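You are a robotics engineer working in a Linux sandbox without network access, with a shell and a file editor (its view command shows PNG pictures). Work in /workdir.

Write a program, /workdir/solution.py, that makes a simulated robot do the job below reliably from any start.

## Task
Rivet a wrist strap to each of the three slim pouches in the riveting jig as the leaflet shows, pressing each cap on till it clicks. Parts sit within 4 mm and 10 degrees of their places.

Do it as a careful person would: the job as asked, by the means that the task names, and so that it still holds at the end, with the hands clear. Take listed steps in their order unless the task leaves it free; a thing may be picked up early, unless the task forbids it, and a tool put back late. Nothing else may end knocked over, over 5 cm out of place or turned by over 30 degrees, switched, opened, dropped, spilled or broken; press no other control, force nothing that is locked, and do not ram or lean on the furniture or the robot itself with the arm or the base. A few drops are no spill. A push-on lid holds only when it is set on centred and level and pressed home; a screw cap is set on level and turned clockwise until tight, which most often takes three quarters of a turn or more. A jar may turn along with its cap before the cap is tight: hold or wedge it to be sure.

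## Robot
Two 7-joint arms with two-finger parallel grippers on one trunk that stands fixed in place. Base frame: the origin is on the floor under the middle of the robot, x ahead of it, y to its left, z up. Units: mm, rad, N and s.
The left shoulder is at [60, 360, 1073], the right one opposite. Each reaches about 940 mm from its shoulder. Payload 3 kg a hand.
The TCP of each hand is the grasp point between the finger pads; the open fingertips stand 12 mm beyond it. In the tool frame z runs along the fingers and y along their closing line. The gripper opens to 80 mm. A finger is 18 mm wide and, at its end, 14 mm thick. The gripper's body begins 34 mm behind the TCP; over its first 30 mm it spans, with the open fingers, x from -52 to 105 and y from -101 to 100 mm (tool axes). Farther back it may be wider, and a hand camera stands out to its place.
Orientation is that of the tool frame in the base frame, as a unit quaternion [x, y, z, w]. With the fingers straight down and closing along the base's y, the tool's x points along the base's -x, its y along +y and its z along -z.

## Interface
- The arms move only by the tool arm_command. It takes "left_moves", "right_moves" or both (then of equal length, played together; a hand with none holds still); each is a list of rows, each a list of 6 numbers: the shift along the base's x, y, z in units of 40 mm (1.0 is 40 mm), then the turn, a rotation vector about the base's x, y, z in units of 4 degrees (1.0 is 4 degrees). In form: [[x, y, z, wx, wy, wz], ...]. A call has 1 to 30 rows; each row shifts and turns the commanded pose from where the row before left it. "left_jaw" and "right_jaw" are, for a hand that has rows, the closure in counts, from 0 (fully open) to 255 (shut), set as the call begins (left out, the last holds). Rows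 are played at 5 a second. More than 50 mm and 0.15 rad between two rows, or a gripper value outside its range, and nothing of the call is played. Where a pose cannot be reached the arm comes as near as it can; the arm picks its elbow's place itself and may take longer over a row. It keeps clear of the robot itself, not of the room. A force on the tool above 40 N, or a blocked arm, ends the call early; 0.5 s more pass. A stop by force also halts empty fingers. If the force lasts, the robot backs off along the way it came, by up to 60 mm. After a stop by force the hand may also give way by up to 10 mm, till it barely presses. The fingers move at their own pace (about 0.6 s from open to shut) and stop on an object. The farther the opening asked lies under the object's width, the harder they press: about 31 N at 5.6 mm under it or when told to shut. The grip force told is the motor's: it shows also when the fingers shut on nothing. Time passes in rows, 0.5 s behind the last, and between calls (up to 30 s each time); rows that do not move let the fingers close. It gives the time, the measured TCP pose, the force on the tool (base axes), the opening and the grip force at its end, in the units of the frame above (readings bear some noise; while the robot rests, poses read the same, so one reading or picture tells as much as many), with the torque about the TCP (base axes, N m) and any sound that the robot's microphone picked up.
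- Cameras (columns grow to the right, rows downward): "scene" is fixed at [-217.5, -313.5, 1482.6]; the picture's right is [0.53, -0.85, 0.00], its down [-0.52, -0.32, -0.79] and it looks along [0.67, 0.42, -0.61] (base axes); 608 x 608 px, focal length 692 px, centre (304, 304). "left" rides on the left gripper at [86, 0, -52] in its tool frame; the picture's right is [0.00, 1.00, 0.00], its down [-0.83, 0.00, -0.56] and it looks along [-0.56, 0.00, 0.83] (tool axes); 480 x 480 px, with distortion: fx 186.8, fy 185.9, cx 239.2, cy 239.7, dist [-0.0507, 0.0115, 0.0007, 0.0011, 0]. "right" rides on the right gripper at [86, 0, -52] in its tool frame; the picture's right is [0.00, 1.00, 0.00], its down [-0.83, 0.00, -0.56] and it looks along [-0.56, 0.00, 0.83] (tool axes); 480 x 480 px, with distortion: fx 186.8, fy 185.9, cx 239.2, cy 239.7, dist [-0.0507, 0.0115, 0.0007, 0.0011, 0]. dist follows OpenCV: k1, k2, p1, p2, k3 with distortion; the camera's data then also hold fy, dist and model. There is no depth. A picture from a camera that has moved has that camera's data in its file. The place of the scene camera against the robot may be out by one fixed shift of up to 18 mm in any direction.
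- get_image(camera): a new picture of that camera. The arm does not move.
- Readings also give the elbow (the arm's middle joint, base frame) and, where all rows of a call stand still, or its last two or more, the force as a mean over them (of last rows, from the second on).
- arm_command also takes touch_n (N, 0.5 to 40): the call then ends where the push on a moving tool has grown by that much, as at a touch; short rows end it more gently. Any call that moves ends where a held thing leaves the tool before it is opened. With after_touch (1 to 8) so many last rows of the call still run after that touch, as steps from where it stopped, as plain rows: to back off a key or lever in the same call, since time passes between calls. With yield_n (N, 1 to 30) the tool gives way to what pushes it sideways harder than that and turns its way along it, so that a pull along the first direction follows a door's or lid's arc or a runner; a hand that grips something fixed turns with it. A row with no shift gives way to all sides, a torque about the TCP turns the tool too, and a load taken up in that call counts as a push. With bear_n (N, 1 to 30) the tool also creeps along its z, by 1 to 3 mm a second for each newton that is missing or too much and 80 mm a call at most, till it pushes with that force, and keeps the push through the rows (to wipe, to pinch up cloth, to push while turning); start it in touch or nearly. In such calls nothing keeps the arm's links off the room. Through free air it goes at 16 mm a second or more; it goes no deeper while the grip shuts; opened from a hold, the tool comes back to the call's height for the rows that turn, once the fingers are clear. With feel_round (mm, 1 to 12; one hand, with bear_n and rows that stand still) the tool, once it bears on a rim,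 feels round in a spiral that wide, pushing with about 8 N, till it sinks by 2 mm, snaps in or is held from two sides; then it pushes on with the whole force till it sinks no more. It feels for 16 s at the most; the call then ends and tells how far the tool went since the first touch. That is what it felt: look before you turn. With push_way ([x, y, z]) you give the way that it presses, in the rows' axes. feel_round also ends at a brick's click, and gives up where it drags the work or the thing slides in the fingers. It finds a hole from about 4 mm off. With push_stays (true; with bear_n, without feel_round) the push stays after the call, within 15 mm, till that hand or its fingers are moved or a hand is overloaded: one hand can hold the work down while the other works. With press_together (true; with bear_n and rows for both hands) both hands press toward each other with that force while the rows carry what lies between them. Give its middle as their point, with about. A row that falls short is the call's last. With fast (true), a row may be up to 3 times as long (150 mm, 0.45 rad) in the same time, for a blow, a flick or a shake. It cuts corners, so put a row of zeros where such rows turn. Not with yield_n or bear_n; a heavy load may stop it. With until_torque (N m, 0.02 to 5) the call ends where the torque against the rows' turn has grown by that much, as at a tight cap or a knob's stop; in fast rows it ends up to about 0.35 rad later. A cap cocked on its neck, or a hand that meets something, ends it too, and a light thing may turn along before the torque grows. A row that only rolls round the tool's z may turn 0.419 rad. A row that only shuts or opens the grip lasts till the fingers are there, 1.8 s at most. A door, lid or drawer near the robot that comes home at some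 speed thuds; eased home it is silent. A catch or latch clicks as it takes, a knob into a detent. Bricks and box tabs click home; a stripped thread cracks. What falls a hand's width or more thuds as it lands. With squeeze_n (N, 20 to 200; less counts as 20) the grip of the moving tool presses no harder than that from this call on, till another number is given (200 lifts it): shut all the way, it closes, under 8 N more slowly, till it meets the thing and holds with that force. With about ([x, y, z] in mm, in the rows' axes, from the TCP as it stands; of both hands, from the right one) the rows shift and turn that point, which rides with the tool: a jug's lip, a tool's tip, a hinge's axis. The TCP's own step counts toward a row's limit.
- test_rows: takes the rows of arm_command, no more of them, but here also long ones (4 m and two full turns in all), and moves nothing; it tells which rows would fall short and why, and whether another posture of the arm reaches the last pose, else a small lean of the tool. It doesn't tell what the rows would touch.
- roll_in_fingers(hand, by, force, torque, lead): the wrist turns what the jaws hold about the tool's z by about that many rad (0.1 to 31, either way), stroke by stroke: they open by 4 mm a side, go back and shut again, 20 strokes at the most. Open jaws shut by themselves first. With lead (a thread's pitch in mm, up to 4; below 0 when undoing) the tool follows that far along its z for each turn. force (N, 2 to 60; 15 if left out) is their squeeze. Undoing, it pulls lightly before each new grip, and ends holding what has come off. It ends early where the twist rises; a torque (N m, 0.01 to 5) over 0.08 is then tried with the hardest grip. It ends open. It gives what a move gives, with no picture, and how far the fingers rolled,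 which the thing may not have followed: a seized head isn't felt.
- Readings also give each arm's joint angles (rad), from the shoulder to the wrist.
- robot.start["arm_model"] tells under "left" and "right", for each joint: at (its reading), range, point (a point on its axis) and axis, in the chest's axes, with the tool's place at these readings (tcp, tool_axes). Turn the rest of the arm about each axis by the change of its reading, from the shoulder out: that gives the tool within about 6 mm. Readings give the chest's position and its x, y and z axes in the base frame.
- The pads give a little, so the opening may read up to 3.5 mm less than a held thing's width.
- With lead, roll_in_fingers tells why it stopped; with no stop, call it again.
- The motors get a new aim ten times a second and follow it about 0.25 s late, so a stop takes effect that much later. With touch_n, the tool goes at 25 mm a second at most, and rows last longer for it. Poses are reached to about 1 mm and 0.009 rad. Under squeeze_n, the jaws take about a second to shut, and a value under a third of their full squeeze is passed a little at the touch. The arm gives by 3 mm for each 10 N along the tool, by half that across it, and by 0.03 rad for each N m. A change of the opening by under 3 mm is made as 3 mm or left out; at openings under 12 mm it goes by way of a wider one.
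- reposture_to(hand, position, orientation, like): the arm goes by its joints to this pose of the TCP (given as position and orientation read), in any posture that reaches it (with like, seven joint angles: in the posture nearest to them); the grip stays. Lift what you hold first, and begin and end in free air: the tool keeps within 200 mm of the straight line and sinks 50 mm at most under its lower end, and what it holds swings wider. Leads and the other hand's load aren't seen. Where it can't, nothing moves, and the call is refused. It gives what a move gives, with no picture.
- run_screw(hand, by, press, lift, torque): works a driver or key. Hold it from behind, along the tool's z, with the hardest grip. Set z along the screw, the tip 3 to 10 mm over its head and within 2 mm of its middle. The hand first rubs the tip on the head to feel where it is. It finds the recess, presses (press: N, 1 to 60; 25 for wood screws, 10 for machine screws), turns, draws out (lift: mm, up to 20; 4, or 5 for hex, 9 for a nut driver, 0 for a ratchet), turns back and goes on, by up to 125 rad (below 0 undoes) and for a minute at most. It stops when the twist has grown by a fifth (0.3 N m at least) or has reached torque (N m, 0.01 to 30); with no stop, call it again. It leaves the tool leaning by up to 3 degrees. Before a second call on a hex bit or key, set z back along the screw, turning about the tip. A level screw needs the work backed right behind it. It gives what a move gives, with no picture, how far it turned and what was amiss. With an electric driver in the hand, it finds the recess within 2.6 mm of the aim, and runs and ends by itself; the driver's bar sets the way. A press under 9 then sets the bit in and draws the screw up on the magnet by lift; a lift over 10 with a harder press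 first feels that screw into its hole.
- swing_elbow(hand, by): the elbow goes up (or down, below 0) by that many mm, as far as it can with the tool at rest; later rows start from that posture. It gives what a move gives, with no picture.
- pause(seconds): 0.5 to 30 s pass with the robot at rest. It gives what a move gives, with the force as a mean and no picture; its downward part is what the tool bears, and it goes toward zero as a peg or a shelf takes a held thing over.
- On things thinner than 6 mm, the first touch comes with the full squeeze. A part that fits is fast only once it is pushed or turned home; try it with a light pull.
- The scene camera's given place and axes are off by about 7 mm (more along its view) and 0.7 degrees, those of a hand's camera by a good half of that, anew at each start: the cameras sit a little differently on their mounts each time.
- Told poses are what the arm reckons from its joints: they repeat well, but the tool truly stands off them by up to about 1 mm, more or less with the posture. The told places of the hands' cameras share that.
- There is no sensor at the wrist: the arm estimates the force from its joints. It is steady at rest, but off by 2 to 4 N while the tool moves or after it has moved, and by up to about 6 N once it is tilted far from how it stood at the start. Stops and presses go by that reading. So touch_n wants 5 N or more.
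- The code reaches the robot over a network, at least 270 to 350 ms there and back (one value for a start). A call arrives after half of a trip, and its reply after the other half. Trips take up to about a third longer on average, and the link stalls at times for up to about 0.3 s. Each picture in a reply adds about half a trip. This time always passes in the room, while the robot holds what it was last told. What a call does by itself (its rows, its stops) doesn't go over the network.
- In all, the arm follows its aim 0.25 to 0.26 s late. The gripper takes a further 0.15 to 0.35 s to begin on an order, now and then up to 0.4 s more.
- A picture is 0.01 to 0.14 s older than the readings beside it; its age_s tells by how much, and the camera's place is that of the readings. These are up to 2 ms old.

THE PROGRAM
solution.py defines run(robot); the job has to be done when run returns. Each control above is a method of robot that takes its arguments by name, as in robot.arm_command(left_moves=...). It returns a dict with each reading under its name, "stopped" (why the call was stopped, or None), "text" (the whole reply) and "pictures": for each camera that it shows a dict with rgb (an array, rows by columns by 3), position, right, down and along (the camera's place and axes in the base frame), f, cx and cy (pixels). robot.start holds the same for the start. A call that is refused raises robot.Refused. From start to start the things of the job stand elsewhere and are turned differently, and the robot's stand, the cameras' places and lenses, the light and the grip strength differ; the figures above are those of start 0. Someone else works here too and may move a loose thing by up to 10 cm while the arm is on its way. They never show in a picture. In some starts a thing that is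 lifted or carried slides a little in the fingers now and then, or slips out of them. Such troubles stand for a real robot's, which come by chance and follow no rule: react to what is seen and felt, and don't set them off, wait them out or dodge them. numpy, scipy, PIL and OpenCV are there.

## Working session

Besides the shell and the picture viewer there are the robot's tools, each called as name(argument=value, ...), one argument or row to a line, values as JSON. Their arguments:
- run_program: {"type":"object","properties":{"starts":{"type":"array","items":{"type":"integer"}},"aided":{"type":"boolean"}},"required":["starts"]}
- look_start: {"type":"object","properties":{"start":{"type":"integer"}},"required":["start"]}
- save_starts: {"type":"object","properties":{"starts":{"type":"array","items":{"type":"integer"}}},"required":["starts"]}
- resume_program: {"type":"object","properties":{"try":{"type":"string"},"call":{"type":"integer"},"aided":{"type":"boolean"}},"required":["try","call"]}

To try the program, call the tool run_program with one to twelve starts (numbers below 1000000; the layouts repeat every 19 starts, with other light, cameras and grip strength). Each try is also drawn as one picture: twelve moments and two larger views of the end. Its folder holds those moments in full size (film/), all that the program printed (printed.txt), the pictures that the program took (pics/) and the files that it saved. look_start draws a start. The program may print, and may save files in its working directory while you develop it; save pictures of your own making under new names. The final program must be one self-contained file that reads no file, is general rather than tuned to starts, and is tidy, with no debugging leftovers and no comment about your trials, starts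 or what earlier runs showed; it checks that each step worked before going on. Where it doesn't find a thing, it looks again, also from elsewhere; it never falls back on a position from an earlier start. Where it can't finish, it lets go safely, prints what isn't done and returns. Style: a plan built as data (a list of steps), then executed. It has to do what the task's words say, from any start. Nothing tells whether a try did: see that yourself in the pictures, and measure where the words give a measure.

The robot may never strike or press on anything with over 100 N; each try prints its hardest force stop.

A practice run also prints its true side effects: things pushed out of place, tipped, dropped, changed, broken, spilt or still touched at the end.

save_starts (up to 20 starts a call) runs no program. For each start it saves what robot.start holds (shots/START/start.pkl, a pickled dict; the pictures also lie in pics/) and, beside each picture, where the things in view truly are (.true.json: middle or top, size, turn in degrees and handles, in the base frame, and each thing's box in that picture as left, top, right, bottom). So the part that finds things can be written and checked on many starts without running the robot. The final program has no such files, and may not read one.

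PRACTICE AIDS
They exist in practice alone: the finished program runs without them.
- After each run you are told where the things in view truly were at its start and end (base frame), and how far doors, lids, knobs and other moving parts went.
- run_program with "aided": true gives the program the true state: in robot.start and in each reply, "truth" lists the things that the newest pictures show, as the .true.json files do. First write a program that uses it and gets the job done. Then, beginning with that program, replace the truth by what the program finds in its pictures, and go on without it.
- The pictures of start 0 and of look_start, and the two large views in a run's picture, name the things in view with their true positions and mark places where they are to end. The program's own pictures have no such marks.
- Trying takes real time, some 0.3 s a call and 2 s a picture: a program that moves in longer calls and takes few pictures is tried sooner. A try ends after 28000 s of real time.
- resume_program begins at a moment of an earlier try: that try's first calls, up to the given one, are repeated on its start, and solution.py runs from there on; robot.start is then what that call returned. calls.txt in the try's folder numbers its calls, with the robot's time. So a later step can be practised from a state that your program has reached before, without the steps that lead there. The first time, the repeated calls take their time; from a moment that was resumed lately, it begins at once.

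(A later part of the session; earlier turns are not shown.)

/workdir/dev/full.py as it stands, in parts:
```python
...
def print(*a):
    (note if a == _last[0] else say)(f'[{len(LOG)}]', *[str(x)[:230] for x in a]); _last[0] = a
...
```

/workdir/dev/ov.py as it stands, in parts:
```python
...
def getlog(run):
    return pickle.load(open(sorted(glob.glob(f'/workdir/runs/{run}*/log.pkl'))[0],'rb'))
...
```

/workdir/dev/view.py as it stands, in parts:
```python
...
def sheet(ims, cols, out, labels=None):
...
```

```bash
cd /workdir && grep -n -A22 "^def gripped_flap_shape" src/c_shapes.py; grep -n -A18 "^def best_shift\|^def locate(" src/b_vision.py; ls runs | tail -30 | tr '\n' ' '; cat dev/nt.sh dev/mk.sh dev/pouches.py dev/full.py; cat dev/ov.py
```

```text
162:def gripped_flap_shape(eye, opening):
163-    """Between the fingers the pouch is squashed to their opening."""
164-    outline = flap_shape(eye)
165-    outline[:, 1] *= min(1.0, (opening + 1.2) / (POUCH_HIGH[1] - POUCH_LOW[1]))
166-    return outline
167-
168-
169-@two_faced
170-def pouch_shape(eye):
171-    (_, right, _), (end, left, _) = POUCH_LOW, POUCH_HIGH
172-    sides = np.vstack([polyline([(15, right), (end - 3, right)], 11.0, DARKER, 4),
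173-                       polyline([(end - 3, left), (15, left)], 11.0, DARKER, 4)])
174-    return np.vstack([flap_shape(eye), sides[np.abs(facing(sides, eye)) < 0.45]])
175-
176-
177-def tab_shape(eye):
178-    half = [(10.9, 0), (10.9, 5.8), (4.2, 11.2), (0, 11.5), (-5.8, 11.4), (-14.5, 5.5), (-17.5, 5.5)]
179-    edges = np.vstack([polyline(half, TAB_THICK, DARKER, 1.2), polyline([(-21.05, 5), (-21.05, 0)], TAB_THICK, DARKER, 1.2),
180-                       polyline([(-29.2, 0), (-29.2, 3.8)], 4.7, DARKER, 1.2),
181-                       polyline([(-33, 4), (-39, 4)], 4.7, DARKER, 1.5),
182-                       polyline([(-49, 4), (-56, 4)], 4.7, DARKER, 1.5)])
183-    outline = [skirted(mirrored(edges), eye, TAB_THICK), circle((TAB_STUD, 0, 5.3), 3.7, BRIGHTER, 16)]
184-    if unit(eye)[2] > 0.9:
250:def best_shift(views, shape, guess, shifts):
251-    """The guess moved by that shift which lays its outline best on the pictures' edges."""
252-    stack = shifted(guess, shifts)
253-    total = np.mean([scores(view, shape(apply(inverse(guess), view.camera[:3, 3])), inverse(view.camera) @ stack) for view in views], 0)
254-    return Found(stack[total.argmax()], float(total.max()))
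255-
256-
257:def locate(views, shape, guess, spread, search=0.0, reaches=(3, 2, 1.5, 1.5)):
258-    """A thing's frame from its outline, starting at a guess that may be `search` off sideways.
259-    `spread` says how freely it shifts along and turns about its own axes."""
260-    if search:
261-        steps = span(-search, search, 0.75)
262-        guess = best_shift(views, shape, guess, grid(steps, steps, [0])).frame
263-    sights = [Sight(view, shape, lambda x, seen=inverse(view.camera) @ guess: seen @ nudge(x)) for view in views]
264-    result = fit(sights, np.zeros(6), spread, reaches)
265-    return Found(guess @ nudge(result.x), float(np.mean(result.support)))
266-
267-
268-def ranked(candidates):
269-    return sorted(candidates, key=lambda found: -found.support)
037_start93 038_start112 038_start116 038_start118 038_start119 038_start125 038_start131 038_start17 038_start21 038_start36 038_start55 038_start74 038_start93 039_start136 039_start137 039_start138 039_start139 039_start140 039_start141 039_start142 039_start143 039_start144 039_start145 039_start146 039_start147 040_start137 040_start140 040_start143 040_start144 041_start140 #!/bin/bash
# nt.sh RUN from to : notes between two calls
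awk -v a=$2 -v b=$3 '/^  #[0-9]+ /{n=substr($1,2)+0} n>=a && n<=b' /workdir/runs/$1*/notes.txt | sed -e 's/Grip(pose=array//; s/  */ /g' | cut -c1-${4:-200}
#!/bin/bash
cd /workdir; cat src/[a-y]_*.py dev/rec.py "$@" > solution.py; python -m py_compile solution.py && wc -l solution.py
# development only: the plan up to the pouches
PLAN[11:] = []
LIMIT = 420
JOB = []
def snapshot(job): return dict(call=len(LOG), jig=job.room.jig, board=job.room.board, parts=[(p.kind, p.frame, p.state) for p in job.room.parts], hands=[(h.pose, h.mount, h.offset, h.bias) for h in job.hands])
_run = run
_attempt = attempt
def attempt(job, robot, step):
    note('==', step.title, f'(call {len(LOG)})')
    JOB[:] = [job]
    if job.room: ROOMS.append(snapshot(job))
    return _attempt(job, robot, step)
_last = [None]
def print(*a):
    (note if a == _last[0] else say)(f'[{len(LOG)}]', *[str(x)[:230] for x in a]); _last[0] = a
def body(r):
    t0 = time.time()
    try:
        _run(r)
    finally:
        say('calls', len(LOG), 'pictures', sum(e[0] == 'get_image' for e in LOG), 'sim', LOG[-1][2].get('time_s'), 'real', round(time.time() - t0))
def run(robot): dev_run(robot, body)
from lib import *
import sys,glob
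def getlog(run):
    return pickle.load(open(sorted(glob.glob(f'/workdir/runs/{run}*/log.pkl'))[0],'rb'))
def getview(D,i,mount,opening,tool=None):
    P=D['log'][i][2]['pictures']; v=View(list(P.values())[0],mount,opening); v.index=i
    if tool is not None: v.tool=tool
    return v
def fitpics(D,ks,size=310,gain=1.5,first=False):
    ims=[];lab=[]
    for k in ks:
        f=D['fits'][k]
        for n,(i,m,o) in enumerate(f['views'][:1 if first else 9]):
            v=getview(D,i,m,o,f['tools'][n]); placed=inverse(v.camera)@f['frame']
            out=globals()[f['shape']](inverse(placed)[:3,3]) if n else f['outline']
            ims.append(overlay(v,[(out,placed)],None,size,gain)); lab.append(f"{k} {f['shape']} pic{i} {f['support']:.2f}")
    return ims,lab
if __name__=='__main__':
    D=getlog(sys.argv[1]); ks=[int(a) for a in sys.argv[2:]] or range(len(D['fits']))
    ims,lab=fitpics(D,ks); sheet(ims,5,'a.png',lab)
```

```bash
cd /workdir && dev/nt.sh 040_start144 165 215 220; cat runs/039_start144/printed.txt; grep -n "" runs/039_start144/calls.txt | sed -n 170,200p | cut -c1-200
```

```text
 #165 t=300.3 l [524.6, 219.6, 785.9] F [-0.5, 1.2, 0.4] w 45.7 
 #166 t=301.8 l [524.8, 219.7, 781.3] F [-0.1, 1.0, -1.2] w 45.7 
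 #167 t=305.7 l [524.0, 219.5, 765.5] F [-2.9, 1.6, 1.4] w 45.7 {'touch_n': 5} stopped in row 15 (left hand): the force on the tool changed by as much as was asked; the commanded pose now lies on the row's line, as far a
height pouch -0.8 off [-0.82 -0.14] left
 #168 t=307.6 l [524.1, 219.5, 765.5] F [-3.3, 1.8, 1.8] w 69.7 {'left_jaw': 32} 
 #169 t=309.4 l [524.3, 220.0, 795.5] F [1.7, -0.3, -0.5] w 69.7 
 fit90 either pics [170] at [470.08 209.33 749.54] yaw 0.5 lean 0.0 moved [-0.23 -1.22 0. ] support 0.63
== lay a pouch over the middle post (call 171)
grip pouch [606.46 632.22 739.54] left ([ 581.63, 581.93, 754.54, -127.54, 0. ]), opening=68, width=46.5, grade=0)
 #171 t=314.5 l [582.2, 580.9, 791.9] F [-0.5, 0.7, 0.8] w 69.7 {'left_jaw': 38} 
 fit91 either pics [172] at [606.01 632.25 739.54] yaw -127.0 lean 0.0 moved [-0.45 0.03 0. ] support 0.65
 #173 t=317.9 l [582.4, 581.0, 754.6] F [0.9, 0.5, -0.4] w 69.7 {'touch_n': 8} 
 #174 t=320.8 l [582.5, 581.0, 754.9] F [0.6, 0.3, -0.5] w 45.5 {'left_jaw': 128} 
 #175 t=322.3 l [582.2, 581.4, 795.6] F [-0.3, -0.1, 0.6] w 45.5 
 #176 t=325.8 l [496.6, 354.5, 794.3] F [-2.5, 1.7, 0.1] w 45.5 
 #177 t=328.9 l [537.4, 143.3, 794.3] F [0.8, 1.4, -1.3] w 45.5 
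 #178 t=330.6 l [542.1, 126.3, 793.7] F [-4.4, 2.8, 1.9] w 45.5 {'touch_n': 10} 
 fit92 post_shape pics [179] at [470.05 114.77 756.34] yaw 0.1 lean 0.0 moved [ 0.38 -0.85 -0. ] support 0.68
 fit93 <lambda> pics [179] at [484.19 117.65 778.39] yaw 0.6 lean 0.3 moved [-3.15 2.29 0.31] support 0.20
[180] lay a pouch over the middle post: the pouch does not sit in the fingers as it should
== lay a pouch over the middle post (call 180)
 #180 t=335.1 l [540.2, 144.5, 794.0] F [-3.3, -0.3, -0.6] w 45.5 {'touch_n': 10} 
 #181 t=338.0 l [504.3, 324.7, 794.6] F [-2.5, -0.3, 0.1] w 45.5 
 #182 t=339.1 l [505.4, 325.9, 780.3] F [-3.6, -1.8, 2.2] w 45.5 
 #183 t=344.2 l [506.2, 325.5, 754.2] F [-1.0, -1.6, 0.6] w 45.5 {'touch_n': 6} stopped in row 21 (left hand): the force on the tool changed by as much as was asked; the commanded pose now lies on the row's line, as far 
 #184 t=346.1 l [505.1, 325.9, 754.2] F [-0.7, -2.1, 0.2] w 69.5 {'left_jaw': 32} 
 #185 t=347.9 l [505.1, 326.1, 778.8] F [-1.8, -1.7, -0.3] w 69.5 
 #186 t=349.2 l [529.6, 324.6, 838.5] F [-0.7, 1.3, -0.4] w 30.4 {'left_jaw': 159} 
 #188 t=353.1 l [512.8, 342.1, 838.0] F [-0.5, -0.6, 0.2] w 30.4 {'left_jaw': 159} 
 fit94 either pics [187, 189] at [458.45 314.72 739.7 ] yaw 0.2 lean 1.2 moved [-0.68 0.52 0.16] support 0.38
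 fit95 either pics [187, 189] at [458.25 314.71 739.7 ] yaw 0.0 lean 1.2 moved [-0.2 -0.01 -0. ] support 0.26
 fit96 either pics [187, 189] at [571.62 337.41 740.96] yaw -179.6 lean 0.9 moved [-1.04 0.93 1.42] support 0.55
 fit97 either pics [187, 189] at [571.67 337.43 740.96] yaw -179.9 lean 0.9 moved [ 0.05 0.02 -0. ] support 0.50
 fit98 either pics [187, 189] at [458.71 336.39 761.91] yaw 0.2 lean 178.8 moved [-0.36 0.29 0.36] support 0.39
 fit99 either pics [187, 189] at [458.7 336.37 761.91] yaw 0.2 lean 178.8 moved [-0.01 -0.02 -0. ] support 0.30
 fit100 either pics [187, 189] at [586.74 314.89 763.51] yaw -179.9 lean 179.8 moved [-0.99 0.31 1.97] support 0.51
 fit101 either pics [187, 189] at [586.9 314.79 763.51] yaw -179.6 lean 179.8 moved [ 0.16 -0.1 -0. ] support 0.46
 fit102 either pics [187, 189] at [571.74 337.44 740.84] yaw -179.5 lean 0.9 moved [-2.93 0.01 3.33] support 0.53
 fit103 either pics [187, 189] at [571.73 337.52 740.84] yaw -179.8 lean 0.9 moved [-0. 0.08 0. ] support 0.51
 fit104 either pics [187, 189] at [463.33 325.22 724. ] yaw 1.1 lean 30.4 moved [ 1.22 2.1 -0.46] support 0.45
 fit105 either pics [187, 189] at [463.37 325.21 724. ] yaw 1.1 lean 30.4 moved [ 0.03 -0. -0. ] support 0.36
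 fit106 either pics [187, 189] at [566.52 334.5 746.53] yaw -179.9 lean 18.1 moved [-0.16 0.95 1.07] support 0.45
 fit107 either pics [187, 189] at [566.47 334.37 746.57] yaw -179.8 lean 18.1 moved [-0.05 -0.13 0.04] support 0.42
 fit108 either pics [187, 189] at [462.05 313.54 747.85] yaw 0.3 lean 13.5 moved [-0.08 0.94 -2.1 ] support 0.41
 fit109 either pics [187, 189] at [462.08 313.48 747.86] yaw 0.3 lean 13.5 moved [ 0.03 -0.06 0.01] support 0.33
 fit110 either pics [187, 189] at [575.83 344.99 735.41] yaw -179.6 lean 28.7 moved [-1.32 0.91 3.45] support 0.42
 fit111 either pics [187, 189] at [575.82 344.96 735.39] yaw -179.5 lean 28.7 moved [-0.01 -0.03 -0.02] support 0.29
 fit112 either pics [187, 189] at [571.69 337.41 740.94] yaw -179.6 lean 0.9 moved [-3.04 -0.11 3.55] support 0.54
 fit113 either pics [187, 189] at [571.71 337.46 740.94] yaw -179.8 lean 0.9 moved [0.03 0.05 0. ] support 0.49
 fit114 either pics [187, 189] at [460.54 340.72 765.09] yaw 0.3 lean 163.2 moved [1.49 0.02 1.96] support 0.38
 fit115 either pics [187, 189] at [460.54 340.67 765.11] yaw 0.3 lean 163.2 moved [-0.01 -0.05 0.02] support 0.31
 fit116 either pics [187, 189] at [585.44 310.69 759.61] yaw 178.6 lean 167.5 moved [-2.3 0.72 2.48] support 0.44
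 fit117 either pics [187, 189] at [585.49 310.65 759.6 ] yaw 178.9 lean 167.5 moved [ 0.05 -0.04 -0.01] support 0.41
 fit118 either pics [187, 189] at [458.53 335.5 762.7 ] yaw 0.2 lean 175.7 moved [-0.55 3.83 1.08] support 0.40
 fit119 either pics [187, 189] at [458.49 335.56 762.7 ] yaw 0.2 lean 175.7 moved [-0.04 0.06 0. ] support 0.29
 fit120 either pics [187, 189] at [583.87 322.19 776.81] yaw -179.0 lean 157.5 moved [0.66 0.2 0.19] support 0.46
 fit121 either pics [187, 189] at [583.92 322.2 776.81] yaw -179.0 lean 157.5 moved [0.04 0. 0. ] support 0.40
 fit122 either pics [187, 189] at [571.69 337.41 740.94] yaw -179.6 lean 0.9 moved [-3.04 -0.11 3.55] support 0.54
 fit123 either pics [187, 189] at [571.71 337.46 740.94] yaw -179.8 lean 0.9 moved [0.03 0.05 0. ] support 0.49
examined pouch [512.9 325.34 739.54] -> [571.73 337.52 740.84] -180 1 0.509448852973058
grip pouch [571.73 337.52 739.54] left ([ 516.77, 326.37, 754.54, -179.79, 0. ]), opening=68, width=46.5, grade=0)
 #190 t=364.5 l [515.7, 329.5, 798.7] F [-0.9, 0.3, 1.4] w 68.6 {'left_jaw': 38} 
 #191 t=366.6 l [515.9, 327.2, 790.7] F [-2.8, 1.1, 1.9] w 68.6 {'left_jaw': 38} 
 fit124 either pics [192] at [575.49 337.07 739.54] yaw -179.6 lean 0.0 moved [ 3.76 -0.45 0. ] support 0.46
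 #193 t=370.0 l [521.2, 326.1, 755.6] F [1.4, 1.7, 0.7] w 68.6 {'touch_n': 8} 
 #194 t=372.7 l [521.1, 326.0, 755.6] F [1.5, 1.7, 0.4] w 45.7 {'left_jaw': 128} 
 #195 t=374.2 l [520.7, 326.1, 795.4] F [-1.2, -1.0, -0.1] w 45.7 
 #196 t=377.7 l [496.0, 225.9, 795.7] F [-0.6, 1.6, -0.1] w 45.7 
 #197 t=380.7 l [534.7, 143.6, 794.4] F [-1.6, 1.2, -1.0] w 45.7 
 #198 t=382.4 l [541.3, 126.4, 794.7] F [-1.2, -1.0, 1.2] w 45.7 {'touch_n': 10} 
 fit125 post_shape pics [199] at [469.53 115.64 756.34] yaw 0.1 lean 0.0 moved [-0.14 0.03 -0. ] support 0.27
 fit126 <lambda> pics [199] at [488.13 116.64 777.72] yaw -0.5 lean 0.4 moved [ 1.46 1.52 -0.45] support 0.30
[200] lay a pouch over the middle post: the pouch does not sit in the fingers as it should
== lay a pouch over the middle post (call 200)
 #200 t=386.7 l [538.1, 144.2, 795.5] F [-0.9, 0.3, -0.9] w 45.5 {'touch_n': 10} 
 #201 t=389.5 l [505.5, 325.0, 795.0] F [-0.2, -1.2, 1.0] w 45.5 
 #202 t=390.6 l [504.5, 325.0, 780.8] F [-0.7, -1.6, 1.3] w 45.5 
 #203 t=395.8 l [504.8, 324.7, 754.3] F [-1.6, 0.8, 1.0] w 45.5 {'touch_n': 6} stopped in row 21 (left hand): the force on the tool changed by as much as was asked; the commanded pose now lies on the row's line, as far a
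 #204 t=397.5 l [504.1, 325.3, 754.2] F [-1.2, 1.5, -0.1] w 69.7 {'left_jaw': 32} 
 #205 t=399.2 l [504.8, 325.6, 778.9] F [-1.3, -1.1, -1.1] w 69.7 
 #206 t=400.5 l [528.5, 325.8, 837.8] F [-1.0, -1.5, 0.3] w 29.5 {'left_jaw': 159} 
 #208 t=404.3 l [512.8, 341.2, 838.2] F [-0.2, -0.7, 0.7] w 29.5 {'left_jaw': 159} 
 fit127 either pics [207, 209] at [437.47 314.04 739.25] yaw -0.0 lean 1.6 moved [-0.65 1.35 -0.29] support 0.51
 fit128 either pics [207, 209] at [437.37 314.04 739.25] yaw 0.0 lean 1.6 moved [-0.11 0. -0. ] support 0.34
 fit129 either pics [207, 209] at [561.92 336.75 743.88] yaw -179.9 lean 5.8 moved [-3.24 0.26 4.34] support 0.55
 fit130 either pics [207, 209] at [561.95 336.8 743.89] yaw 180.0 lean 5.8 moved [0.04 0.05 0.01] support 0.36
 fit131 either pics [207, 209] at [438.88 335.7 761.19] yaw -0.1 lean 178.9 moved [-0.68 -0.39 -0.36] support 0.55
 fit132 either pics [207, 209] at [439. 335.69 761.19] yaw -0.1 lean 178.9 moved [ 0.12 -0.01 0. ] support 0.44
 fit133 either pics [207, 209] at [564.38 313.83 762.45] yaw -179.9 lean 179.2 moved [-0.84 -0.75 0.91] support 0.50
 fit134 either pics [207, 209] at [564.4 313.84 762.45] yaw -180.0 lean 179.2 moved [0.01 0.01 0. ] support 0.36
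 fit135 either pics [207, 209] at [438.97 335.72 761.17] yaw -0.1 lean 178.9 moved [-0.02 0.04 0.58] support 0.56
 fit136 either pics [207, 209] at [438.92 335.68 761.17] yaw -0.0 lean 178.9 moved [-0.06 -0.04 -0. ] support 0.42
 fit137 either pics [207, 209] at [437.81 325.01 724.87] yaw 0.3 lean 30.9 moved [-0.3 3.41 -2.59] support 0.57
 fit138 either pics [207, 209] at [437.84 325.13 724.94] yaw 0.1 lean 30.9 moved [0.03 0.11 0.07] support 0.37
 fit139 either pics [207, 209] at [560.62 333.44 745.09] yaw 179.8 lean 19.1 moved [-3.04 -0.12 2.63] support 0.43
 fit140 either pics [207, 209] at [560.53 333.38 745.12] yaw 179.7 lean 19.1 moved [-0.09 -0.07 0.03] support 0.34
 fit141 either pics [207, 209] at [460.06 313.04 750.99] yaw -0.0 lean 18.2 moved [0.92 0.46 1.04] support 0.51
 fit142 either pics [207, 209] at [459.96 313. 751. ] yaw -0.2 lean 18.2 moved [-0.1 -0.05 0.01] support 0.47
 fit143 either pics [207, 209] at [561.55 343.62 735.38] yaw 179.4 lean 31.1 moved [-2.09 1.03 3.43] support 0.48
 fit144 either pics [207, 209] at [561.42 343.47 735.29] yaw 179.5 lean 31.1 moved [-0.13 -0.15 -0.09] support 0.34
 fit145 either pics [207, 209] at [460.16 312.99 751.13] yaw 0.0 lean 18.1 moved [ 0.2 -0.01 0.73] support 0.48
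 fit146 either pics [207, 209] at [460.12 313. 751.13] yaw -0.0 lean 18.1 moved [-0.03 0.01 -0. ] support 0.41
 fit147 either pics [207, 209] at [441.41 340.3 761.02] yaw 0.7 lean 157.5 moved [ 0.37 -0.39 0.88] support 0.51
 fit148 either pics [207, 209] at [441.43 340.28 761.03] yaw 0.6 lean 157.5 moved [ 0.02 -0.02 0.01] support 0.46
 fit149 either pics [207, 209] at [562.36 311.26 764.77] yaw -179.8 lean 167.8 moved [-1.37 1.28 1.64] support 0.48
 fit150 either pics [207, 209] at [562.45 311.29 764.78] yaw -179.8 lean 167.8 moved [0.09 0.02 0. ] support 0.32
 fit151 either pics [207, 209] at [438.17 332.43 755.73] yaw 0.3 lean 148.9 moved [ 0.1 -2.23 0.1 ] support 0.55
 fit152 either pics [207, 209] at [438.21 332.55 755.79] yaw 0.4 lean 148.9 moved [0.04 0.12 0.07] support 0.39
 fit153 either pics [207, 209] at [558.77 318.44 769.16] yaw 179.8 lean 165.3 moved [-4.94 -2.07 4.54] support 0.48
 fit154 either pics [207, 209] at [558.83 318.45 769.16] yaw 179.7 lean 165.3 moved [ 0.06 0.01 -0. ] support 0.39
 fit155 either pics [207, 209] at [460.16 312.99 751.13] yaw 0.0 lean 18.1 moved [ 0.2 -0.01 0.73] support 0.48
 fit156 either pics [207, 209] at [460.12 313. 751.13] yaw -0.0 lean 18.1 moved [-0.03 0.01 -0. ] support 0.41
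examined pouch [512.89 325.34 739.54] -> [459.96 313. 751. ] 0 18 0.4313520466848618
 #210 t=412.2 l [488.7, 384.7, 947.0] F [-2.2, 1.5, -1.5] w 79.9 {'left_jaw': 0} 
 #212 t=415.1 l [489.4, 266.0, 948.8] F [-1.6, 0.1, -1.0] w 79.9 {'left_jaw': 0} 
 #214 t=417.3 l [589.5, 265.0, 947.7] F [-1.4, -0.5, -0.5] w 79.9 {'left_jaw': 0} 
lay a pouch over the left post: the left arm did not arrive (stopped in row 3 (left hand): the force on the tool changed by as much as was asked; the commanded pose now lies on the row's line, as far along as the tool got)
set a cap on the middle post: the cap slipped out of the fingers
All three straps are riveted.
170:170 301.1 s arm_command
171:171 304.4 s arm_command
172:172 305.5 s arm_command
173:173 305.9 s get_image
174:174 308.8 s arm_command
175:175 311.6 s arm_command
176:176 312.0 s get_image
177:177 314.4 s arm_command
178:178 314.8 s get_image
179:179 318.3 s arm_command
180:180 318.6 s get_image
181:181 320.9 s arm_command
182:182 324.1 s arm_command
183:183 327.5 s arm_command
184:184 328.6 s arm_command
185:185 331.3 s arm_command
186:186 333.4 s arm_command
187:187 334.9 s arm_command
188:188 338.1 s arm_command
189:189 341.9 s arm_command
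190:190 343.2 s arm_command
191:191 348.3 s arm_command
192:192 350.2 s arm_command
193:193 351.8 s arm_command
194:194 353.5 s arm_command
195:195 355.4 s arm_command
196:196 355.8 s get_image
197:197 358.2 s arm_command
198:198 358.7 s get_image
199:199 362.2 s arm_command
200:200 362.6 s get_image
```

```bash
cd /workdir && cat runs/040_start144/printed.txt | cut -c1-200; ls runs/040_start144; cat > dev/t116.py <<'E'
from ov import *
np.set_printoptions(precision=1,suppress=True,linewidth=200)
D=getlog('040_start144')
from PIL import Image
ims=[]
for i in (172,179,187,189,192,199,207,209):
    e=D['log'][i][2]
    P=list(e['pictures'].values())[0]
    rgb=P['rgb'] if 'rgb' in P else None
    tr=e.get('truth')
    if tr:
        for t in (tr if isinstance(tr,list) else tr.values()):
            if 'pouch' in str(t.get('name','')): print(i,t['name'],t.get('middle') or t.get('top'),t.get('turn_deg',t.get('turn')))
    ims.append(np.array(rgb))
sheet(ims,4,'a.png',[str(i) for i in (172,179,187,189,192,199,207,209)])
E
cd dev && python t116.py
```

```text
[58] set a post into the left anvil: the post slipped out of the fingers
[105] set a post into the right anvil: the post slipped out of the fingers
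[180] lay a pouch over the middle post: the pouch does not sit in the fingers as it should
[256] All three straps are riveted.
calls 256 pictures 72 sim None real 668
calls.txt
film
film.png
log.pkl
notes.txt
pics
printed.txt
solution.py
172 slim pouch None None
172 slim pouch None None
172 slim pouch None None
179 slim pouch None None
179 slim pouch None None
179 slim pouch None None
187 slim pouch None None
187 slim pouch None None
187 slim pouch None None
189 slim pouch None None
189 slim pouch None None
189 slim pouch None None
192 slim pouch None None
192 slim pouch None None
192 slim pouch None None
199 slim pouch None None
199 slim pouch None None
199 slim pouch None None
207 slim pouch None None
207 slim pouch None None
207 slim pouch None None
209 slim pouch None None
209 slim pouch None None
209 slim pouch None None
```

```bash
cd /workdir/dev && python - <<'E'
from ov import *
D=getlog('040_start144')
for i in (172,179,187,189,192,199,207,209):
    for t in D['log'][i][2]['truth']:
        if 'pouch' in t['name']: print(i,{k:v for k,v in t.items() if k not in('name','size','size_mm','box','boxes')})
E
```

```text
172 {'centre': [533.0, 220.0, 761.0], 'yaw': 180.0, 'tilt': 0, 'foot_top_z': [750.0, 772.0]}
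172 {'centre': [641.0, 444.0, 751.0], 'yaw': -174.0, 'tilt': 0, 'foot_top_z': [740.0, 762.0]}
172 {'centre': [577.0, 576.0, 751.0], 'yaw': 52.0, 'tilt': 0, 'foot_top_z': [740.0, 762.0]}
179 {'centre': [533.0, 220.0, 761.0], 'yaw': 180.0, 'tilt': 0, 'foot_top_z': [750.0, 772.0]}
179 {'centre': [641.0, 444.0, 751.0], 'yaw': -174.0, 'tilt': 0, 'foot_top_z': [740.0, 762.0]}
179 {'centre': [568.0, 126.0, 789.0], 'yaw': 180.0, 'tilt': 4, 'foot_top_z': [772.0, 805.0]}
187 {'centre': [533.0, 220.0, 761.0], 'yaw': 180.0, 'tilt': 0, 'foot_top_z': [750.0, 772.0]}
187 {'centre': [641.0, 444.0, 751.0], 'yaw': -174.0, 'tilt': 0, 'foot_top_z': [740.0, 762.0]}
187 {'centre': [532.0, 326.0, 751.0], 'yaw': -180.0, 'tilt': 0, 'foot_top_z': [740.0, 762.0]}
189 {'centre': [533.0, 220.0, 761.0], 'yaw': 180.0, 'tilt': 0, 'foot_top_z': [750.0, 772.0]}
189 {'centre': [641.0, 444.0, 751.0], 'yaw': -174.0, 'tilt': 0, 'foot_top_z': [740.0, 762.0]}
189 {'centre': [532.0, 326.0, 751.0], 'yaw': -180.0, 'tilt': 0, 'foot_top_z': [740.0, 762.0]}
192 {'centre': [533.0, 220.0, 761.0], 'yaw': 180.0, 'tilt': 0, 'foot_top_z': [750.0, 772.0]}
192 {'centre': [641.0, 444.0, 751.0], 'yaw': -174.0, 'tilt': 0, 'foot_top_z': [740.0, 762.0]}
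192 {'centre': [532.0, 326.0, 751.0], 'yaw': -180.0, 'tilt': 0, 'foot_top_z': [740.0, 762.0]}
199 {'centre': [533.0, 220.0, 761.0], 'yaw': 180.0, 'tilt': 0, 'foot_top_z': [750.0, 772.0]}
199 {'centre': [641.0, 444.0, 751.0], 'yaw': -174.0, 'tilt': 0, 'foot_top_z': [740.0, 762.0]}
199 {'centre': [530.0, 126.0, 790.0], 'yaw': 0.0, 'tilt': 0, 'foot_top_z': [779.0, 801.0]}
207 {'centre': [533.0, 220.0, 761.0], 'yaw': 180.0, 'tilt': 0, 'foot_top_z': [750.0, 772.0]}
207 {'centre': [641.0, 444.0, 751.0], 'yaw': -174.0, 'tilt': 0, 'foot_top_z': [740.0, 762.0]}
207 {'centre': [492.0, 325.0, 751.0], 'yaw': 0.0, 'tilt': 0, 'foot_top_z': [740.0, 762.0]}
209 {'centre': [533.0, 220.0, 761.0], 'yaw': 180.0, 'tilt': 0, 'foot_top_z': [750.0, 772.0]}
209 {'centre': [641.0, 444.0, 751.0], 'yaw': -174.0, 'tilt': 0, 'foot_top_z': [740.0, 762.0]}
209 {'centre': [492.0, 325.0, 751.0], 'yaw': 0.0, 'tilt': 0, 'foot_top_z': [740.0, 762.0]}
```

View /workdir/tmp/a.png

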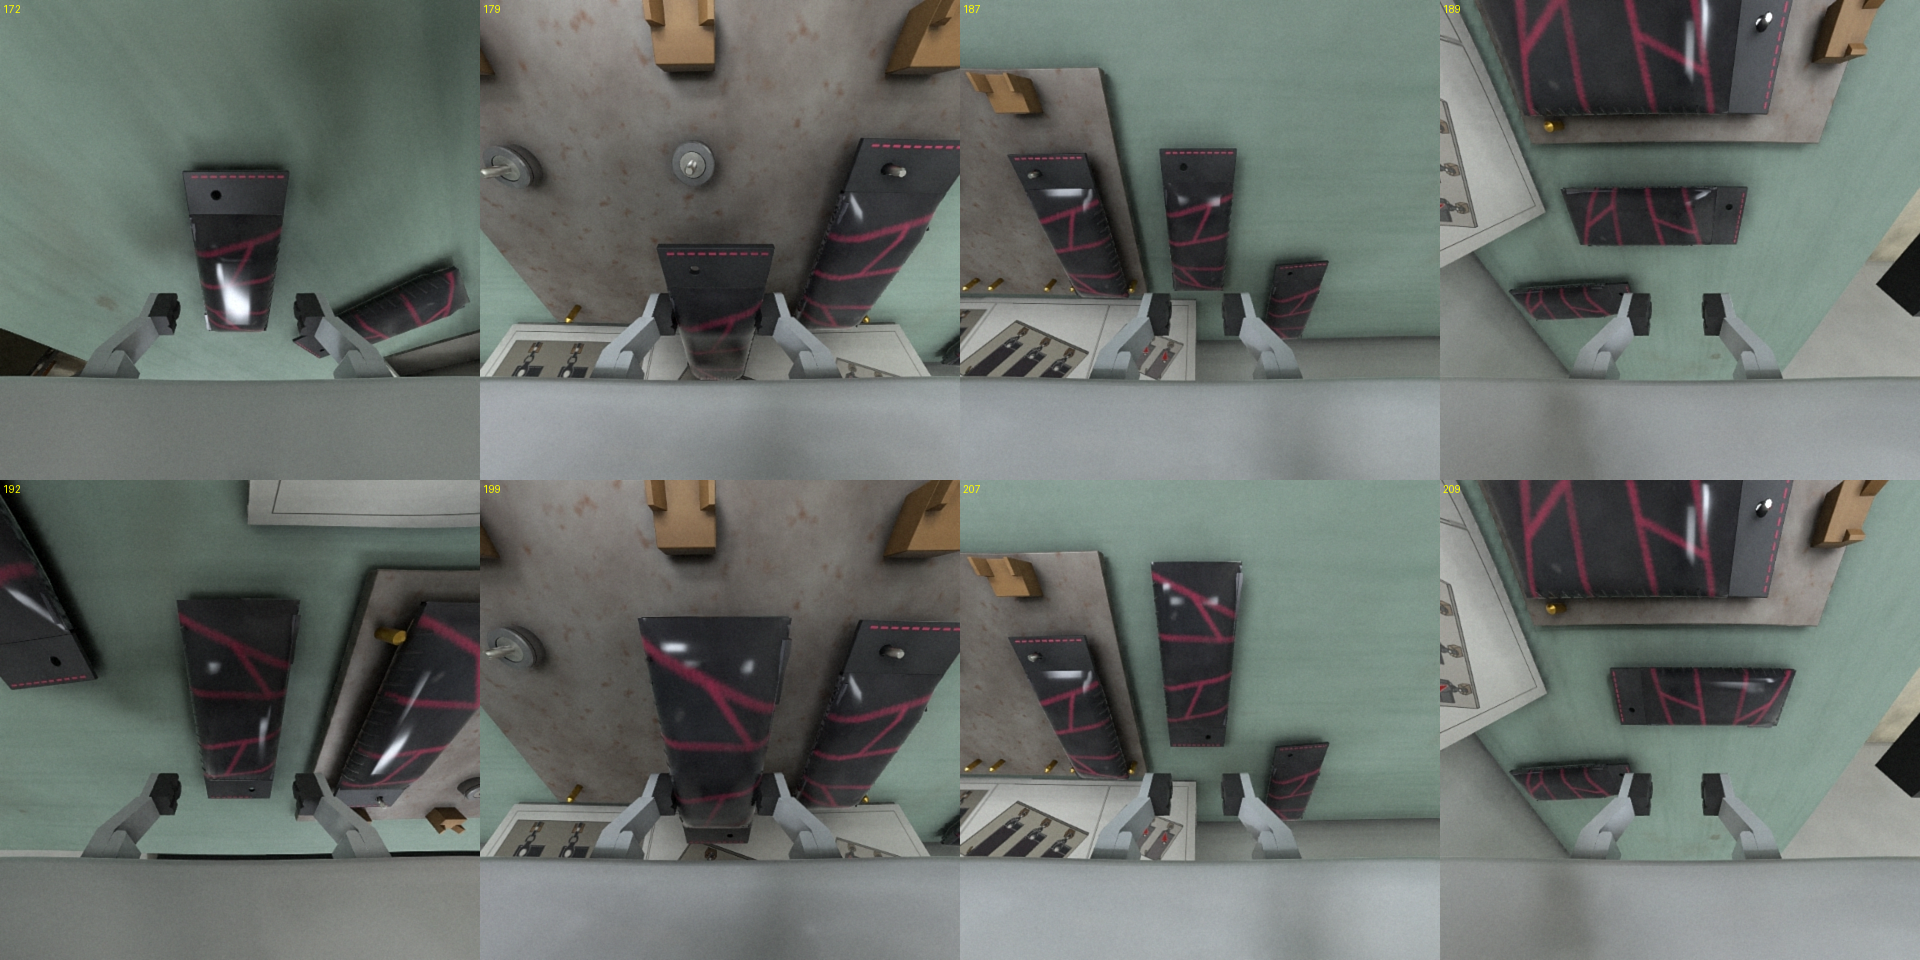

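```bash
cd /workdir && cat src/f_finding.py
```

```text
# ---------------------------------------------------------------- finding things

STEEL_TINT = (-0.01, -0.055)


def tints(view):
    """Logarithms of red and blue against green, with the gripper's grey body as neutral."""
    logs = np.log(view.smooth + 4)
    tint = np.dstack([logs[..., 0] - logs[..., 1], logs[..., 2] - logs[..., 1]])
    return tint - np.median(tint[-25:].reshape(-1, 2), axis=0)


def redness(view):
    """How much redder than the green table top each pixel is."""
    red = tints(view)[..., 0]
    return red - np.percentile(red[view.hidden == 0], 15)


def darkness(view, width):
    """Logarithm of how much darker each pixel is than what surrounds things of this many pixels."""
    green = np.log(cv2.GaussianBlur(view.rgb[..., 1], (0, 0), 1.0) + 4)
    return cv2.morphologyEx(green, cv2.MORPH_BLACKHAT, np.ones((width, width), np.uint8))


def lightness(view):
    """Logarithm of each pixel's brightness against the picture's usual one."""
    logs = np.log(view.smooth[..., 1] + 4)
    return soft(logs - np.median(logs[view.hidden == 0]), -1, 1)


def pouch_colour(view):
    """Dark, and neither as green as the table nor as brown as the jig."""
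    return np.min([soft(darkness(view, 121), 0.2, 0.6), soft(redness(view), 0.03, 0.1), soft(tints(view)[..., 1], -0.065, 0.015)], axis=0)


def shine(view):
    """How much each pixel looks like steel: grey without being dark, or a small glint; more so at an edge."""
    grey = soft(np.linalg.norm(tints(view) - STEEL_TINT, axis=-1), 0.12, 0.04)
    logs = np.log(view.smooth + 4)
    glint = logs[..., 1] - np.log(cv2.medianBlur(view.smooth[..., 1].astype(np.uint8), 21) + 4.0)
    edge = np.hypot(cv2.Sobel(logs, -1, 1, 0), cv2.Sobel(logs, -1, 0, 1)).max(-1)
    return np.minimum(np.maximum(grey, soft(glint, 0.1, 0.4)), soft(darkness(view, 41), 0.75, 0.45)) + np.tanh(edge / 0.32)


def gleam(view):
    """How much a white highlight close by stands out."""
    white = cv2.GaussianBlur(view.rgb.min(-1), (0, 0), 1.0)
    around = np.maximum(cv2.medianBlur(white.astype(np.uint8), 21), np.median(white[view.hidden == 0]))
    return soft(cv2.dilate(np.log((white + 4) / (around + 4.0)), np.ones((7, 7), np.uint8)), 0.05, 0.5)


def soft(values, low, high):
    """From -1 at `low` to 1 at `high`."""
    return np.clip(2 * (values - low) / (high - low) - 1, -1, 1).astype(np.float32)


class Chart:
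    """A level grid of cells, onto which pictures are laid as if seen from straight above."""

    def __init__(self, base, xs, ys, z, cell):
        self.cell = cell
        xs, ys = np.arange(*xs, cell), np.arange(*ys, cell)
        self.points = apply(base, np.stack([*np.meshgrid(xs, ys, indexing='ij'), np.full((len(xs), len(ys)), z)], -1))
        self.yaw = yaw_of(base)

    def lay(self, view, image, jig=None):
        """The image's value at each cell, and how finely the picture shows the cell (0: not at all)."""
        seen = apply(inverse(view.camera), self.points)
        uv = view.pixels(seen)
        shown = view.shows(uv) & (np.hypot(seen[..., 0], seen[..., 1]) < 2 * seen[..., 2])
        if jig is not None:
            shown &= ~behind_leaflet(view.camera[:3, 3], self.points, jig)
        reach = np.linalg.norm(seen, axis=-1)
        return sample(image, uv), shown * (view.camera[2, 3] - self.points[..., 2]) * (200 / reach) ** 3 / 200

    def merge(self, views, feature, jig=None, doubt=1e-3, unseen=0):
        laid = [self.lay(view, feature(view), jig) for view in views] + [(np.full(self.points.shape[:2], unseen), doubt)]
        return (sum(value * weight for value, weight in laid) / sum(weight for _, weight in laid)).astype(np.float32)

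    def kernel(self, patches, yaw):
        """Patches are (low corner, high corner, value); later ones cover earlier ones."""
        half = int(max(np.hypot(*np.abs([low, high]).max(0)) for low, high, _ in patches) / self.cell) + 1
        steps = np.arange(-half, half + 1) * self.cell
        local = np.stack(np.meshgrid(steps, steps, indexing='ij'), -1) @ turn(0, 0, yaw)[:2, :2]
        kernel = np.zeros(local.shape[:2], np.float32)
        for low, high, value in patches:
            kernel[((local >= low) & (local <= high)).all(-1)] = value
        for sign in (1, -1):
            kernel[kernel * sign > 0] /= 2 * max(abs(kernel[kernel * sign > 0].sum()), 1)
        return kernel

    def match(self, values, patches, yaws):
        """For each cell the best agreement (up to 1) with a pattern centred there, and its yaw."""
        stack = np.stack([cv2.filter2D(values, -1, self.kernel(patches, yaw), borderType=cv2.BORDER_CONSTANT) for yaw in yaws])
        return stack.max(0), np.asarray(yaws)[stack.argmax(0)]

    def peaks(self, score, least, spacing, yaws=None):
        """The best places in falling order."""
        score, found = score.copy(), []
        while score.max() > least and len(found) < 12:
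            cell = np.unravel_index(score.argmax(), score.shape)
            place = self.points[cell]
            found.append(Found(level(*place, self.yaw + (0 if yaws is None else yaws[cell])), float(score[cell])))
            score[np.linalg.norm(self.points - place, axis=-1) < spacing] = -np.inf
        return found


def behind_leaflet(eye, points, jig):
    local = inverse(jig @ LEAFLET)
    eye, points = apply(local, eye), apply(local, points)
    share = eye[0] / np.minimum(eye[0] - points[..., 0], -1e-6)
    crossing = eye[1] + share * (points[..., 1] - eye[1])
    return (points[..., 0] > -5) & (np.minimum(np.abs(crossing), np.abs(points[..., 1]) - 3) < LEAFLET_HALF + 5)


def spot_jig(view):
    chart = Chart(np.eye(4), (150, 1000), (-550, 850), TABLE_ABOUT + PLATE[2], 3.0)
    x, y, _ = PLATE
    patches = [((-x - 25, -y - 15), (x - 10, y + 15), -1), ((-x, -y), (x, y), 1)]
    score, yaws = chart.match(chart.merge([view], lambda v: soft(redness(v), 0.05, 0.17)), patches, span(-15, 15, 3))
    return [Found(found.frame @ level(0, 0, -PLATE[2]), found.support) for found in chart.peaks(score, 0.55, 200, yaws)]


def locate_board(views, jig):
    """The frame of the board that holds the tabs and caps, or None."""
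    chart = Chart(jig, (-300, 300), (-650, -100), BOARD[2], 2.5)
    x, y, _ = BOARD
    patches = [((-x - 12, -y - 12), (x + 12, y + 12), -1), ((-x, -y), (x, y), 1)]
    patches += [((TAB_X - 12, row - 9), (TAB_X + 9, row + 9), -1) for row in BOARD_ROWS]
    values = chart.merge(views, lambda v: soft(redness(v), 0.12, 0.24), jig)
    score, yaws = chart.match(values, patches, span(-60, 60, 3))
    for top, _ in chart.peaks(score, 0.5, 200, yaws):
        return locate(views, board_shape, top @ level(0, 0, -BOARD[2]), (3, 3, FIXED, FIXED, FIXED, 2), 0, (5, 4, 3, 2, 1.5)).frame
    return None


def spot_bars(views, room, height, half_width, gap=0):
    """Frames under the middles of dark things as long as a pouch; which end has the flap is left open."""
    chart = Chart(room.jig, *TABLE_TOP, height, 2.5)
    half = np.array([(POUCH_HIGH[0] - POUCH_LOW[0]) / 2 - gap, half_width])
    patches = [(-half - gap - 10, half + gap + 10, -1), (-half - gap, half + gap, 0), (-half, half, 1)]
    score, yaws = chart.match(chart.merge(views, pouch_colour, room.jig, unseen=-0.5), patches, span(-90, 86, 4))
    return [Found(found.frame @ level(0, 0, -height), found.support) for found in chart.peaks(score, 0.45, 45, yaws)]


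def new_to(room, views):
    """The views with the known pouches and the tabs left out."""
    known = [piece for part in room.parts if part.kind in ('pouch', 'tab') for piece in part.solid]
    return [view.without(known) for view in views]


def spot_pouches(views, room):
    """Those that lie beside a known pouch show best without it, those that lie on it only with it."""
    spots = [spot_bars(these, room, 16, (POUCH_HIGH[1] - POUCH_LOW[1]) / 2) for these in (new_to(room, views), views)]
    return ranked(spots[0] + [b for b in spots[1] if all(apart(a.frame[:3, 3], b.frame[:3, 3]) > 10 for a in spots[0])])


def spot_standing(views, room):
    """Pouches that stand on a long edge."""
    return spot_bars(new_to(room, views), room, 35, 8, 14)


def tabs_near(view, views, base, reach):
    """Tabs whose bright stud on its dark band shows in one picture within reach of a frame; all the pictures give their height."""
    def rear_shape(eye):
        outline = lying_tab_shape(eye)
        return outline[outline[:, 0] < -12]

    chart = Chart(base, (-reach - 50, reach + 50), (-reach - 50, reach + 50), 0, 1.5)
    patches = [((x - half, -2.6), (x + half, 2.6), sign) for x, half, sign in ((0, 2.6, 1), (-9.5, 3.5, -1), (9.5, 3.5, -1), (42.5, 3.5, -1))]
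    score, yaws = chart.match(chart.merge([view], lightness), patches, span(0, 350, 10))
    score[np.linalg.norm(chart.points - base[:3, 3], axis=-1) > reach] = 0
    for stud, _ in chart.peaks(score, 0.25, 14, yaws)[:3]:
        ray = stud[:3, 3] - view.camera[:3, 3]
        near_views = best_views(views, stud[:3, 3], 3) or [view]
        for pitch in (0, 14, -14):
            guesses = (stud @ level(0, 0, 0, yaw + end) @ frame(axes=turn(0, pitch, 0)) @ level(-TAB_STUD, 0, -5.3)
                       for yaw in span(-15, 15, 3) for end in (0, 180))
            guess = ranked(best_shift(near_views, rear_shape, guess, span(-18, 30, 2)[:, None] * ray / ray[2]) for guess in guesses)[0]
            found = locate(near_views, lying_tab_shape, guess.frame, (1.5, 1.5, 3, 8, 8, 3), 0, (4, 3, 2, 1.5, 1.5))
            yield Found(found.frame, found.support - 0.03 * (pitch != 0))


def spot_tabs(views, room):
    """Frames at the studs of tabs that are not known yet."""
    known = [piece for part in room.parts if part.kind != 'pouch' for piece in part.solid[:2]]
    spots = []
    for found in ranked(found for view in views for found in tabs_near(view.without(known), views, level(*view.camera[:2, 3], room.table + 20), 180)):
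        stud = level(*apply(found.frame, (TAB_STUD, 0, 0)))
        if found.support > 0.25 and all(apart(stud[:3, 3], spot.frame[:3, 3]) > 12 for spot in spots):
            spots.append(Found(stud, found.support))
    return spots


def spot_steel(views, room, feature=shine):
    """Places where something small and steely lies that is not a known thing."""
    chart = Chart(room.jig, (-215, 225), TABLE_TOP[1], 0.0, 1.5)
    chart.points[..., 2] = room.floor(chart.points) + 4
    views = [view.without(room.fixtures()) for view in views]
    values = chart.merge(views, feature, room.jig, 0.02, -1)
    middle = chart.match(values, [((-4.6, -4.6), (4.6, 4.6), 1)], [0])[0]
    around = np.sort([chart.match(values, [((8.5, -4), (14, 4), 1)], [yaw])[0] for yaw in span(0, 330, 30)], axis=0)
    return [Found(found.frame @ level(0, 0, -4), found.support) for found in chart.peaks(middle - around[-3:].mean(0), 0.2, 14)]


def spot_posts(views, room):
    """Also in the anvils, where one may have fallen."""
    anvils = [room.anvil(station) for station in range(len(ANVIL_YS))]
    filled = [anvil for anvil in anvils if {cup_is_empty(view, anvil) for view in best_views(views, anvil[:3, 3], 3)} == {False}]
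    return [Found(anvil @ level(0, 0, CUP_FLOOR - ANVIL_TOP), 1.0) for anvil in filled] + spot_steel(views, room)


def spot_caps(views, room):
    return spot_steel(views, room, lambda view: 0.5 * shine(view) + 1.5 * gleam(view))


def resting_post(place, lean, azimuth):
    """Frame of a post with its middle over a place on the floor and its stem leaning toward an azimuth."""
    axes = turn(0, 0, azimuth) @ turn(0, lean, 0)
    lowest = apply(frame(axes=axes), turned(PROFILES['post']))[:, 2].min()
    return frame(place - axes[:, 2] * (4, 4, 0) - (0, 0, lowest), axes)


def best_views(views, place, count):
    """The views that show a place from nearest by."""
    ring = place + 9 * circle((0, 0, 0.5), 1, ANY, 6)[:, :3]
    clear = [view for view in views if view.shows(view.project(ring)).all() and apply(inverse(view.camera), place)[2] > 20]
    return sorted(clear, key=lambda view: np.linalg.norm(view.camera[:3, 3] - place))[:count]


def highlight(views, place, radius, rank):
    """How white the brightest spots round a place are, against the pictures' usual brightness."""
    def whiteness(view):
        pixels = view.pixels(apply(inverse(view.camera), place) + disc)
        return np.percentile(sample(view.smooth, pixels[None]).min(-1), rank) / np.median(view.smooth[view.hidden == 0, 1])

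    disc = np.vstack([circle((0, 0, 0), ring, ANY, 4 * radius)[:, :3] for ring in span(1, radius, 1)])
    return np.median([whiteness(view) for view in views])


def posed_posts(views, guess, shape, lean, spread, reach):
    """The best fits of a post with this lean within reach of a place on the floor, each with its outline's score."""
    shifts = grid(span(-reach, reach, 1), span(-reach, reach, 1), [0])
    starts = ranked(best_shift(views, shape, resting_post(guess[:3, 3], lean, azimuth), shifts) for azimuth in span(0, 345 * (lean > 0), 15))
    return [(*locate(views, shape, start, spread, 0, (2, 1.5, 1.5)), score) for start, score in starts[:3]]


def settle_post(views, guess):
    """How a post near this place on the floor lies, or else stands or leans. It is never dark, and glints if it leans."""
    fits = posed_posts(views, guess, lying_post_shape, 109, (0.5, 1.5, 1.5, 10, FIXED, FIXED), 9)
    lying = ranked(Found(place, (support + score) / 2 + 0.03) for place, support, score in fits)[0]
    if lying.support > 0.5:
        return lying
    fits = posed_posts(views, guess, post_shape, 0, FLAT, 6)
    fits += [posed for posed in posed_posts(views, guess, post_shape, 40, (1.5, 1.5, 1.5, 10, 10, FIXED), 6) if lean_of(posed[0]) > 25]
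    place, support, _ = max(fits, key=lambda posed: posed[1] + posed[2] - 0.22 * (lean_of(posed[0]) > 25))
    glint = highlight(views, apply(place, (0, 0, 4)), 8, 97)
    return Found(place, support + (0.15 * soft(glint, 1.0, 1.25) - 0.08 if lean_of(place) > 25 else -0.1 * (glint < 0.8)))


def shading(view, place, inner, outer):
    """The brightness on some circles round a place, as a share of that on others."""
    def brightness(radii):
        points = np.vstack([circle((0, 0, 0), radius, ANY, 16)[:, :3] for radius in radii])
        return np.median(sample(view.smooth, view.project(apply(place, points))[None]))
    return brightness(inner) / max(brightness(outer), 1)


def cup_is_empty(view, anvil):
    """An empty cup is darker than the anvil's top round it; a post's head is not."""
    return shading(view, anvil, (3.2, 4.0, 4.8), (7.5, 8.8)) < 0.83


def settle_pouch(views, guess):
    """How a pouch lies whose middle is near this frame: on its back or its face, flat or aslant.
    Its height and lean take two pictures."""
    def settle(start, reach):
        shifts = grid(span(-reach, reach, 1.5), span(-reach, reach, 1.5), span(-12, 2.75 * reach, 3) if free else [0])
        start = best_shift(views, pouch_shape, start, shifts).frame
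        whole = locate(views, pouch_shape, start, (3, 3, 3, 3, 4, 4) if free else FLAT_TURNING, 0, (5, 4, 3, 2, 1.5, 1.5))
        flap = locate(views, flap_shape, whole.frame, (0.5, 0.5, FIXED, FIXED, FIXED, 0.5), 0, (1.5,))
        return Found(flap.frame, flap.support - 0.04 * (lean_of(flap.frame) > 12))

    free, centre, results = len(views) > 1, np.array([*POUCH_MIDDLE, POUCH_HIGH[2] / 2]), []
    for rolls in ((0, 180), (20, -20), (160, -160))[:3 if free else 1]:
        results += [settle(guess @ level(0, 0, centre[2], yaw) @ frame(axes=turn(roll, 0, 0)) @ frame(-centre), 12)
                    for roll in rolls for yaw in (0, 180)]
        if ranked(results)[0].support < 0.7:
            results.append(settle(ranked(results)[0].frame, 6))
        if ranked(results)[0].support >= 0.7:
            break
    return ranked(results)[0]


def settle_tab(views, guess):
    """How a tab lies whose stud is near this frame."""
    return ranked([Found(guess, 0.0), *(found for view in views for found in tabs_near(view, views, guess @ level(0, 0, 5), 20))])[0]


def settle_cap(views, guess):
    """How a cap near this place on the floor lies: on its dome if its dark hole shows from above,
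    else upright, unless it fits clearly better on its side, where less of its outline shows."""
    free = len(views) > 1
    shifts = grid(span(-6, 6, 1), span(-6, 6, 1), span(-10, 12, 2) if free else [0])
    upright, upturned = (locate(views, shape, best_shift(views, shape, start, shifts).frame, (1.5, 1.5, 1.5, lean, lean, FIXED) if free else FLAT)
                         for shape, start, lean in ((dome_shape, guess, 3), (underside_shape, guess @ frame((0, 0, CAP_TOP), turn(180, 0, 0)), 5)))
    if upturned.support > 0.58 and min(shading(view, upturned.frame, (0.6, 1.2), (3.6, 4.4, 5.2)) for view in views) < 0.7:
        return upturned
    results, shifts = [upright], grid(span(-3, 3, 1), span(-3, 3, 1), span(-3, 3, 1.5))
    guesses = (frame(apply(upright.frame, (0, 0, 4)), turn(0, 0, azimuth) @ turn(0, 95, 0)) @ level(0, 0, -3.3) for azimuth in span(0, 340, 20))
    for posed, _ in ranked(best_shift(views, toppled_cap_shape, guess, shifts) for guess in guesses)[:3 * free]:
        found = locate(views, toppled_cap_shape, posed, (1.5, 1.5, 1.5, 15, 15, FIXED), 0, (2, 2, 1.5, 1.5))
        results.append(Found(found.frame, found.support - 0.05))
    place, support = ranked(Found(place, support * (highlight(views, apply(place, (0, 0, 3.5)), 4, 90) > 1.13)) for place, support in results)[0]
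    return Found(place, support * (1.2 if lean_of(place) > 50 else 1))
```

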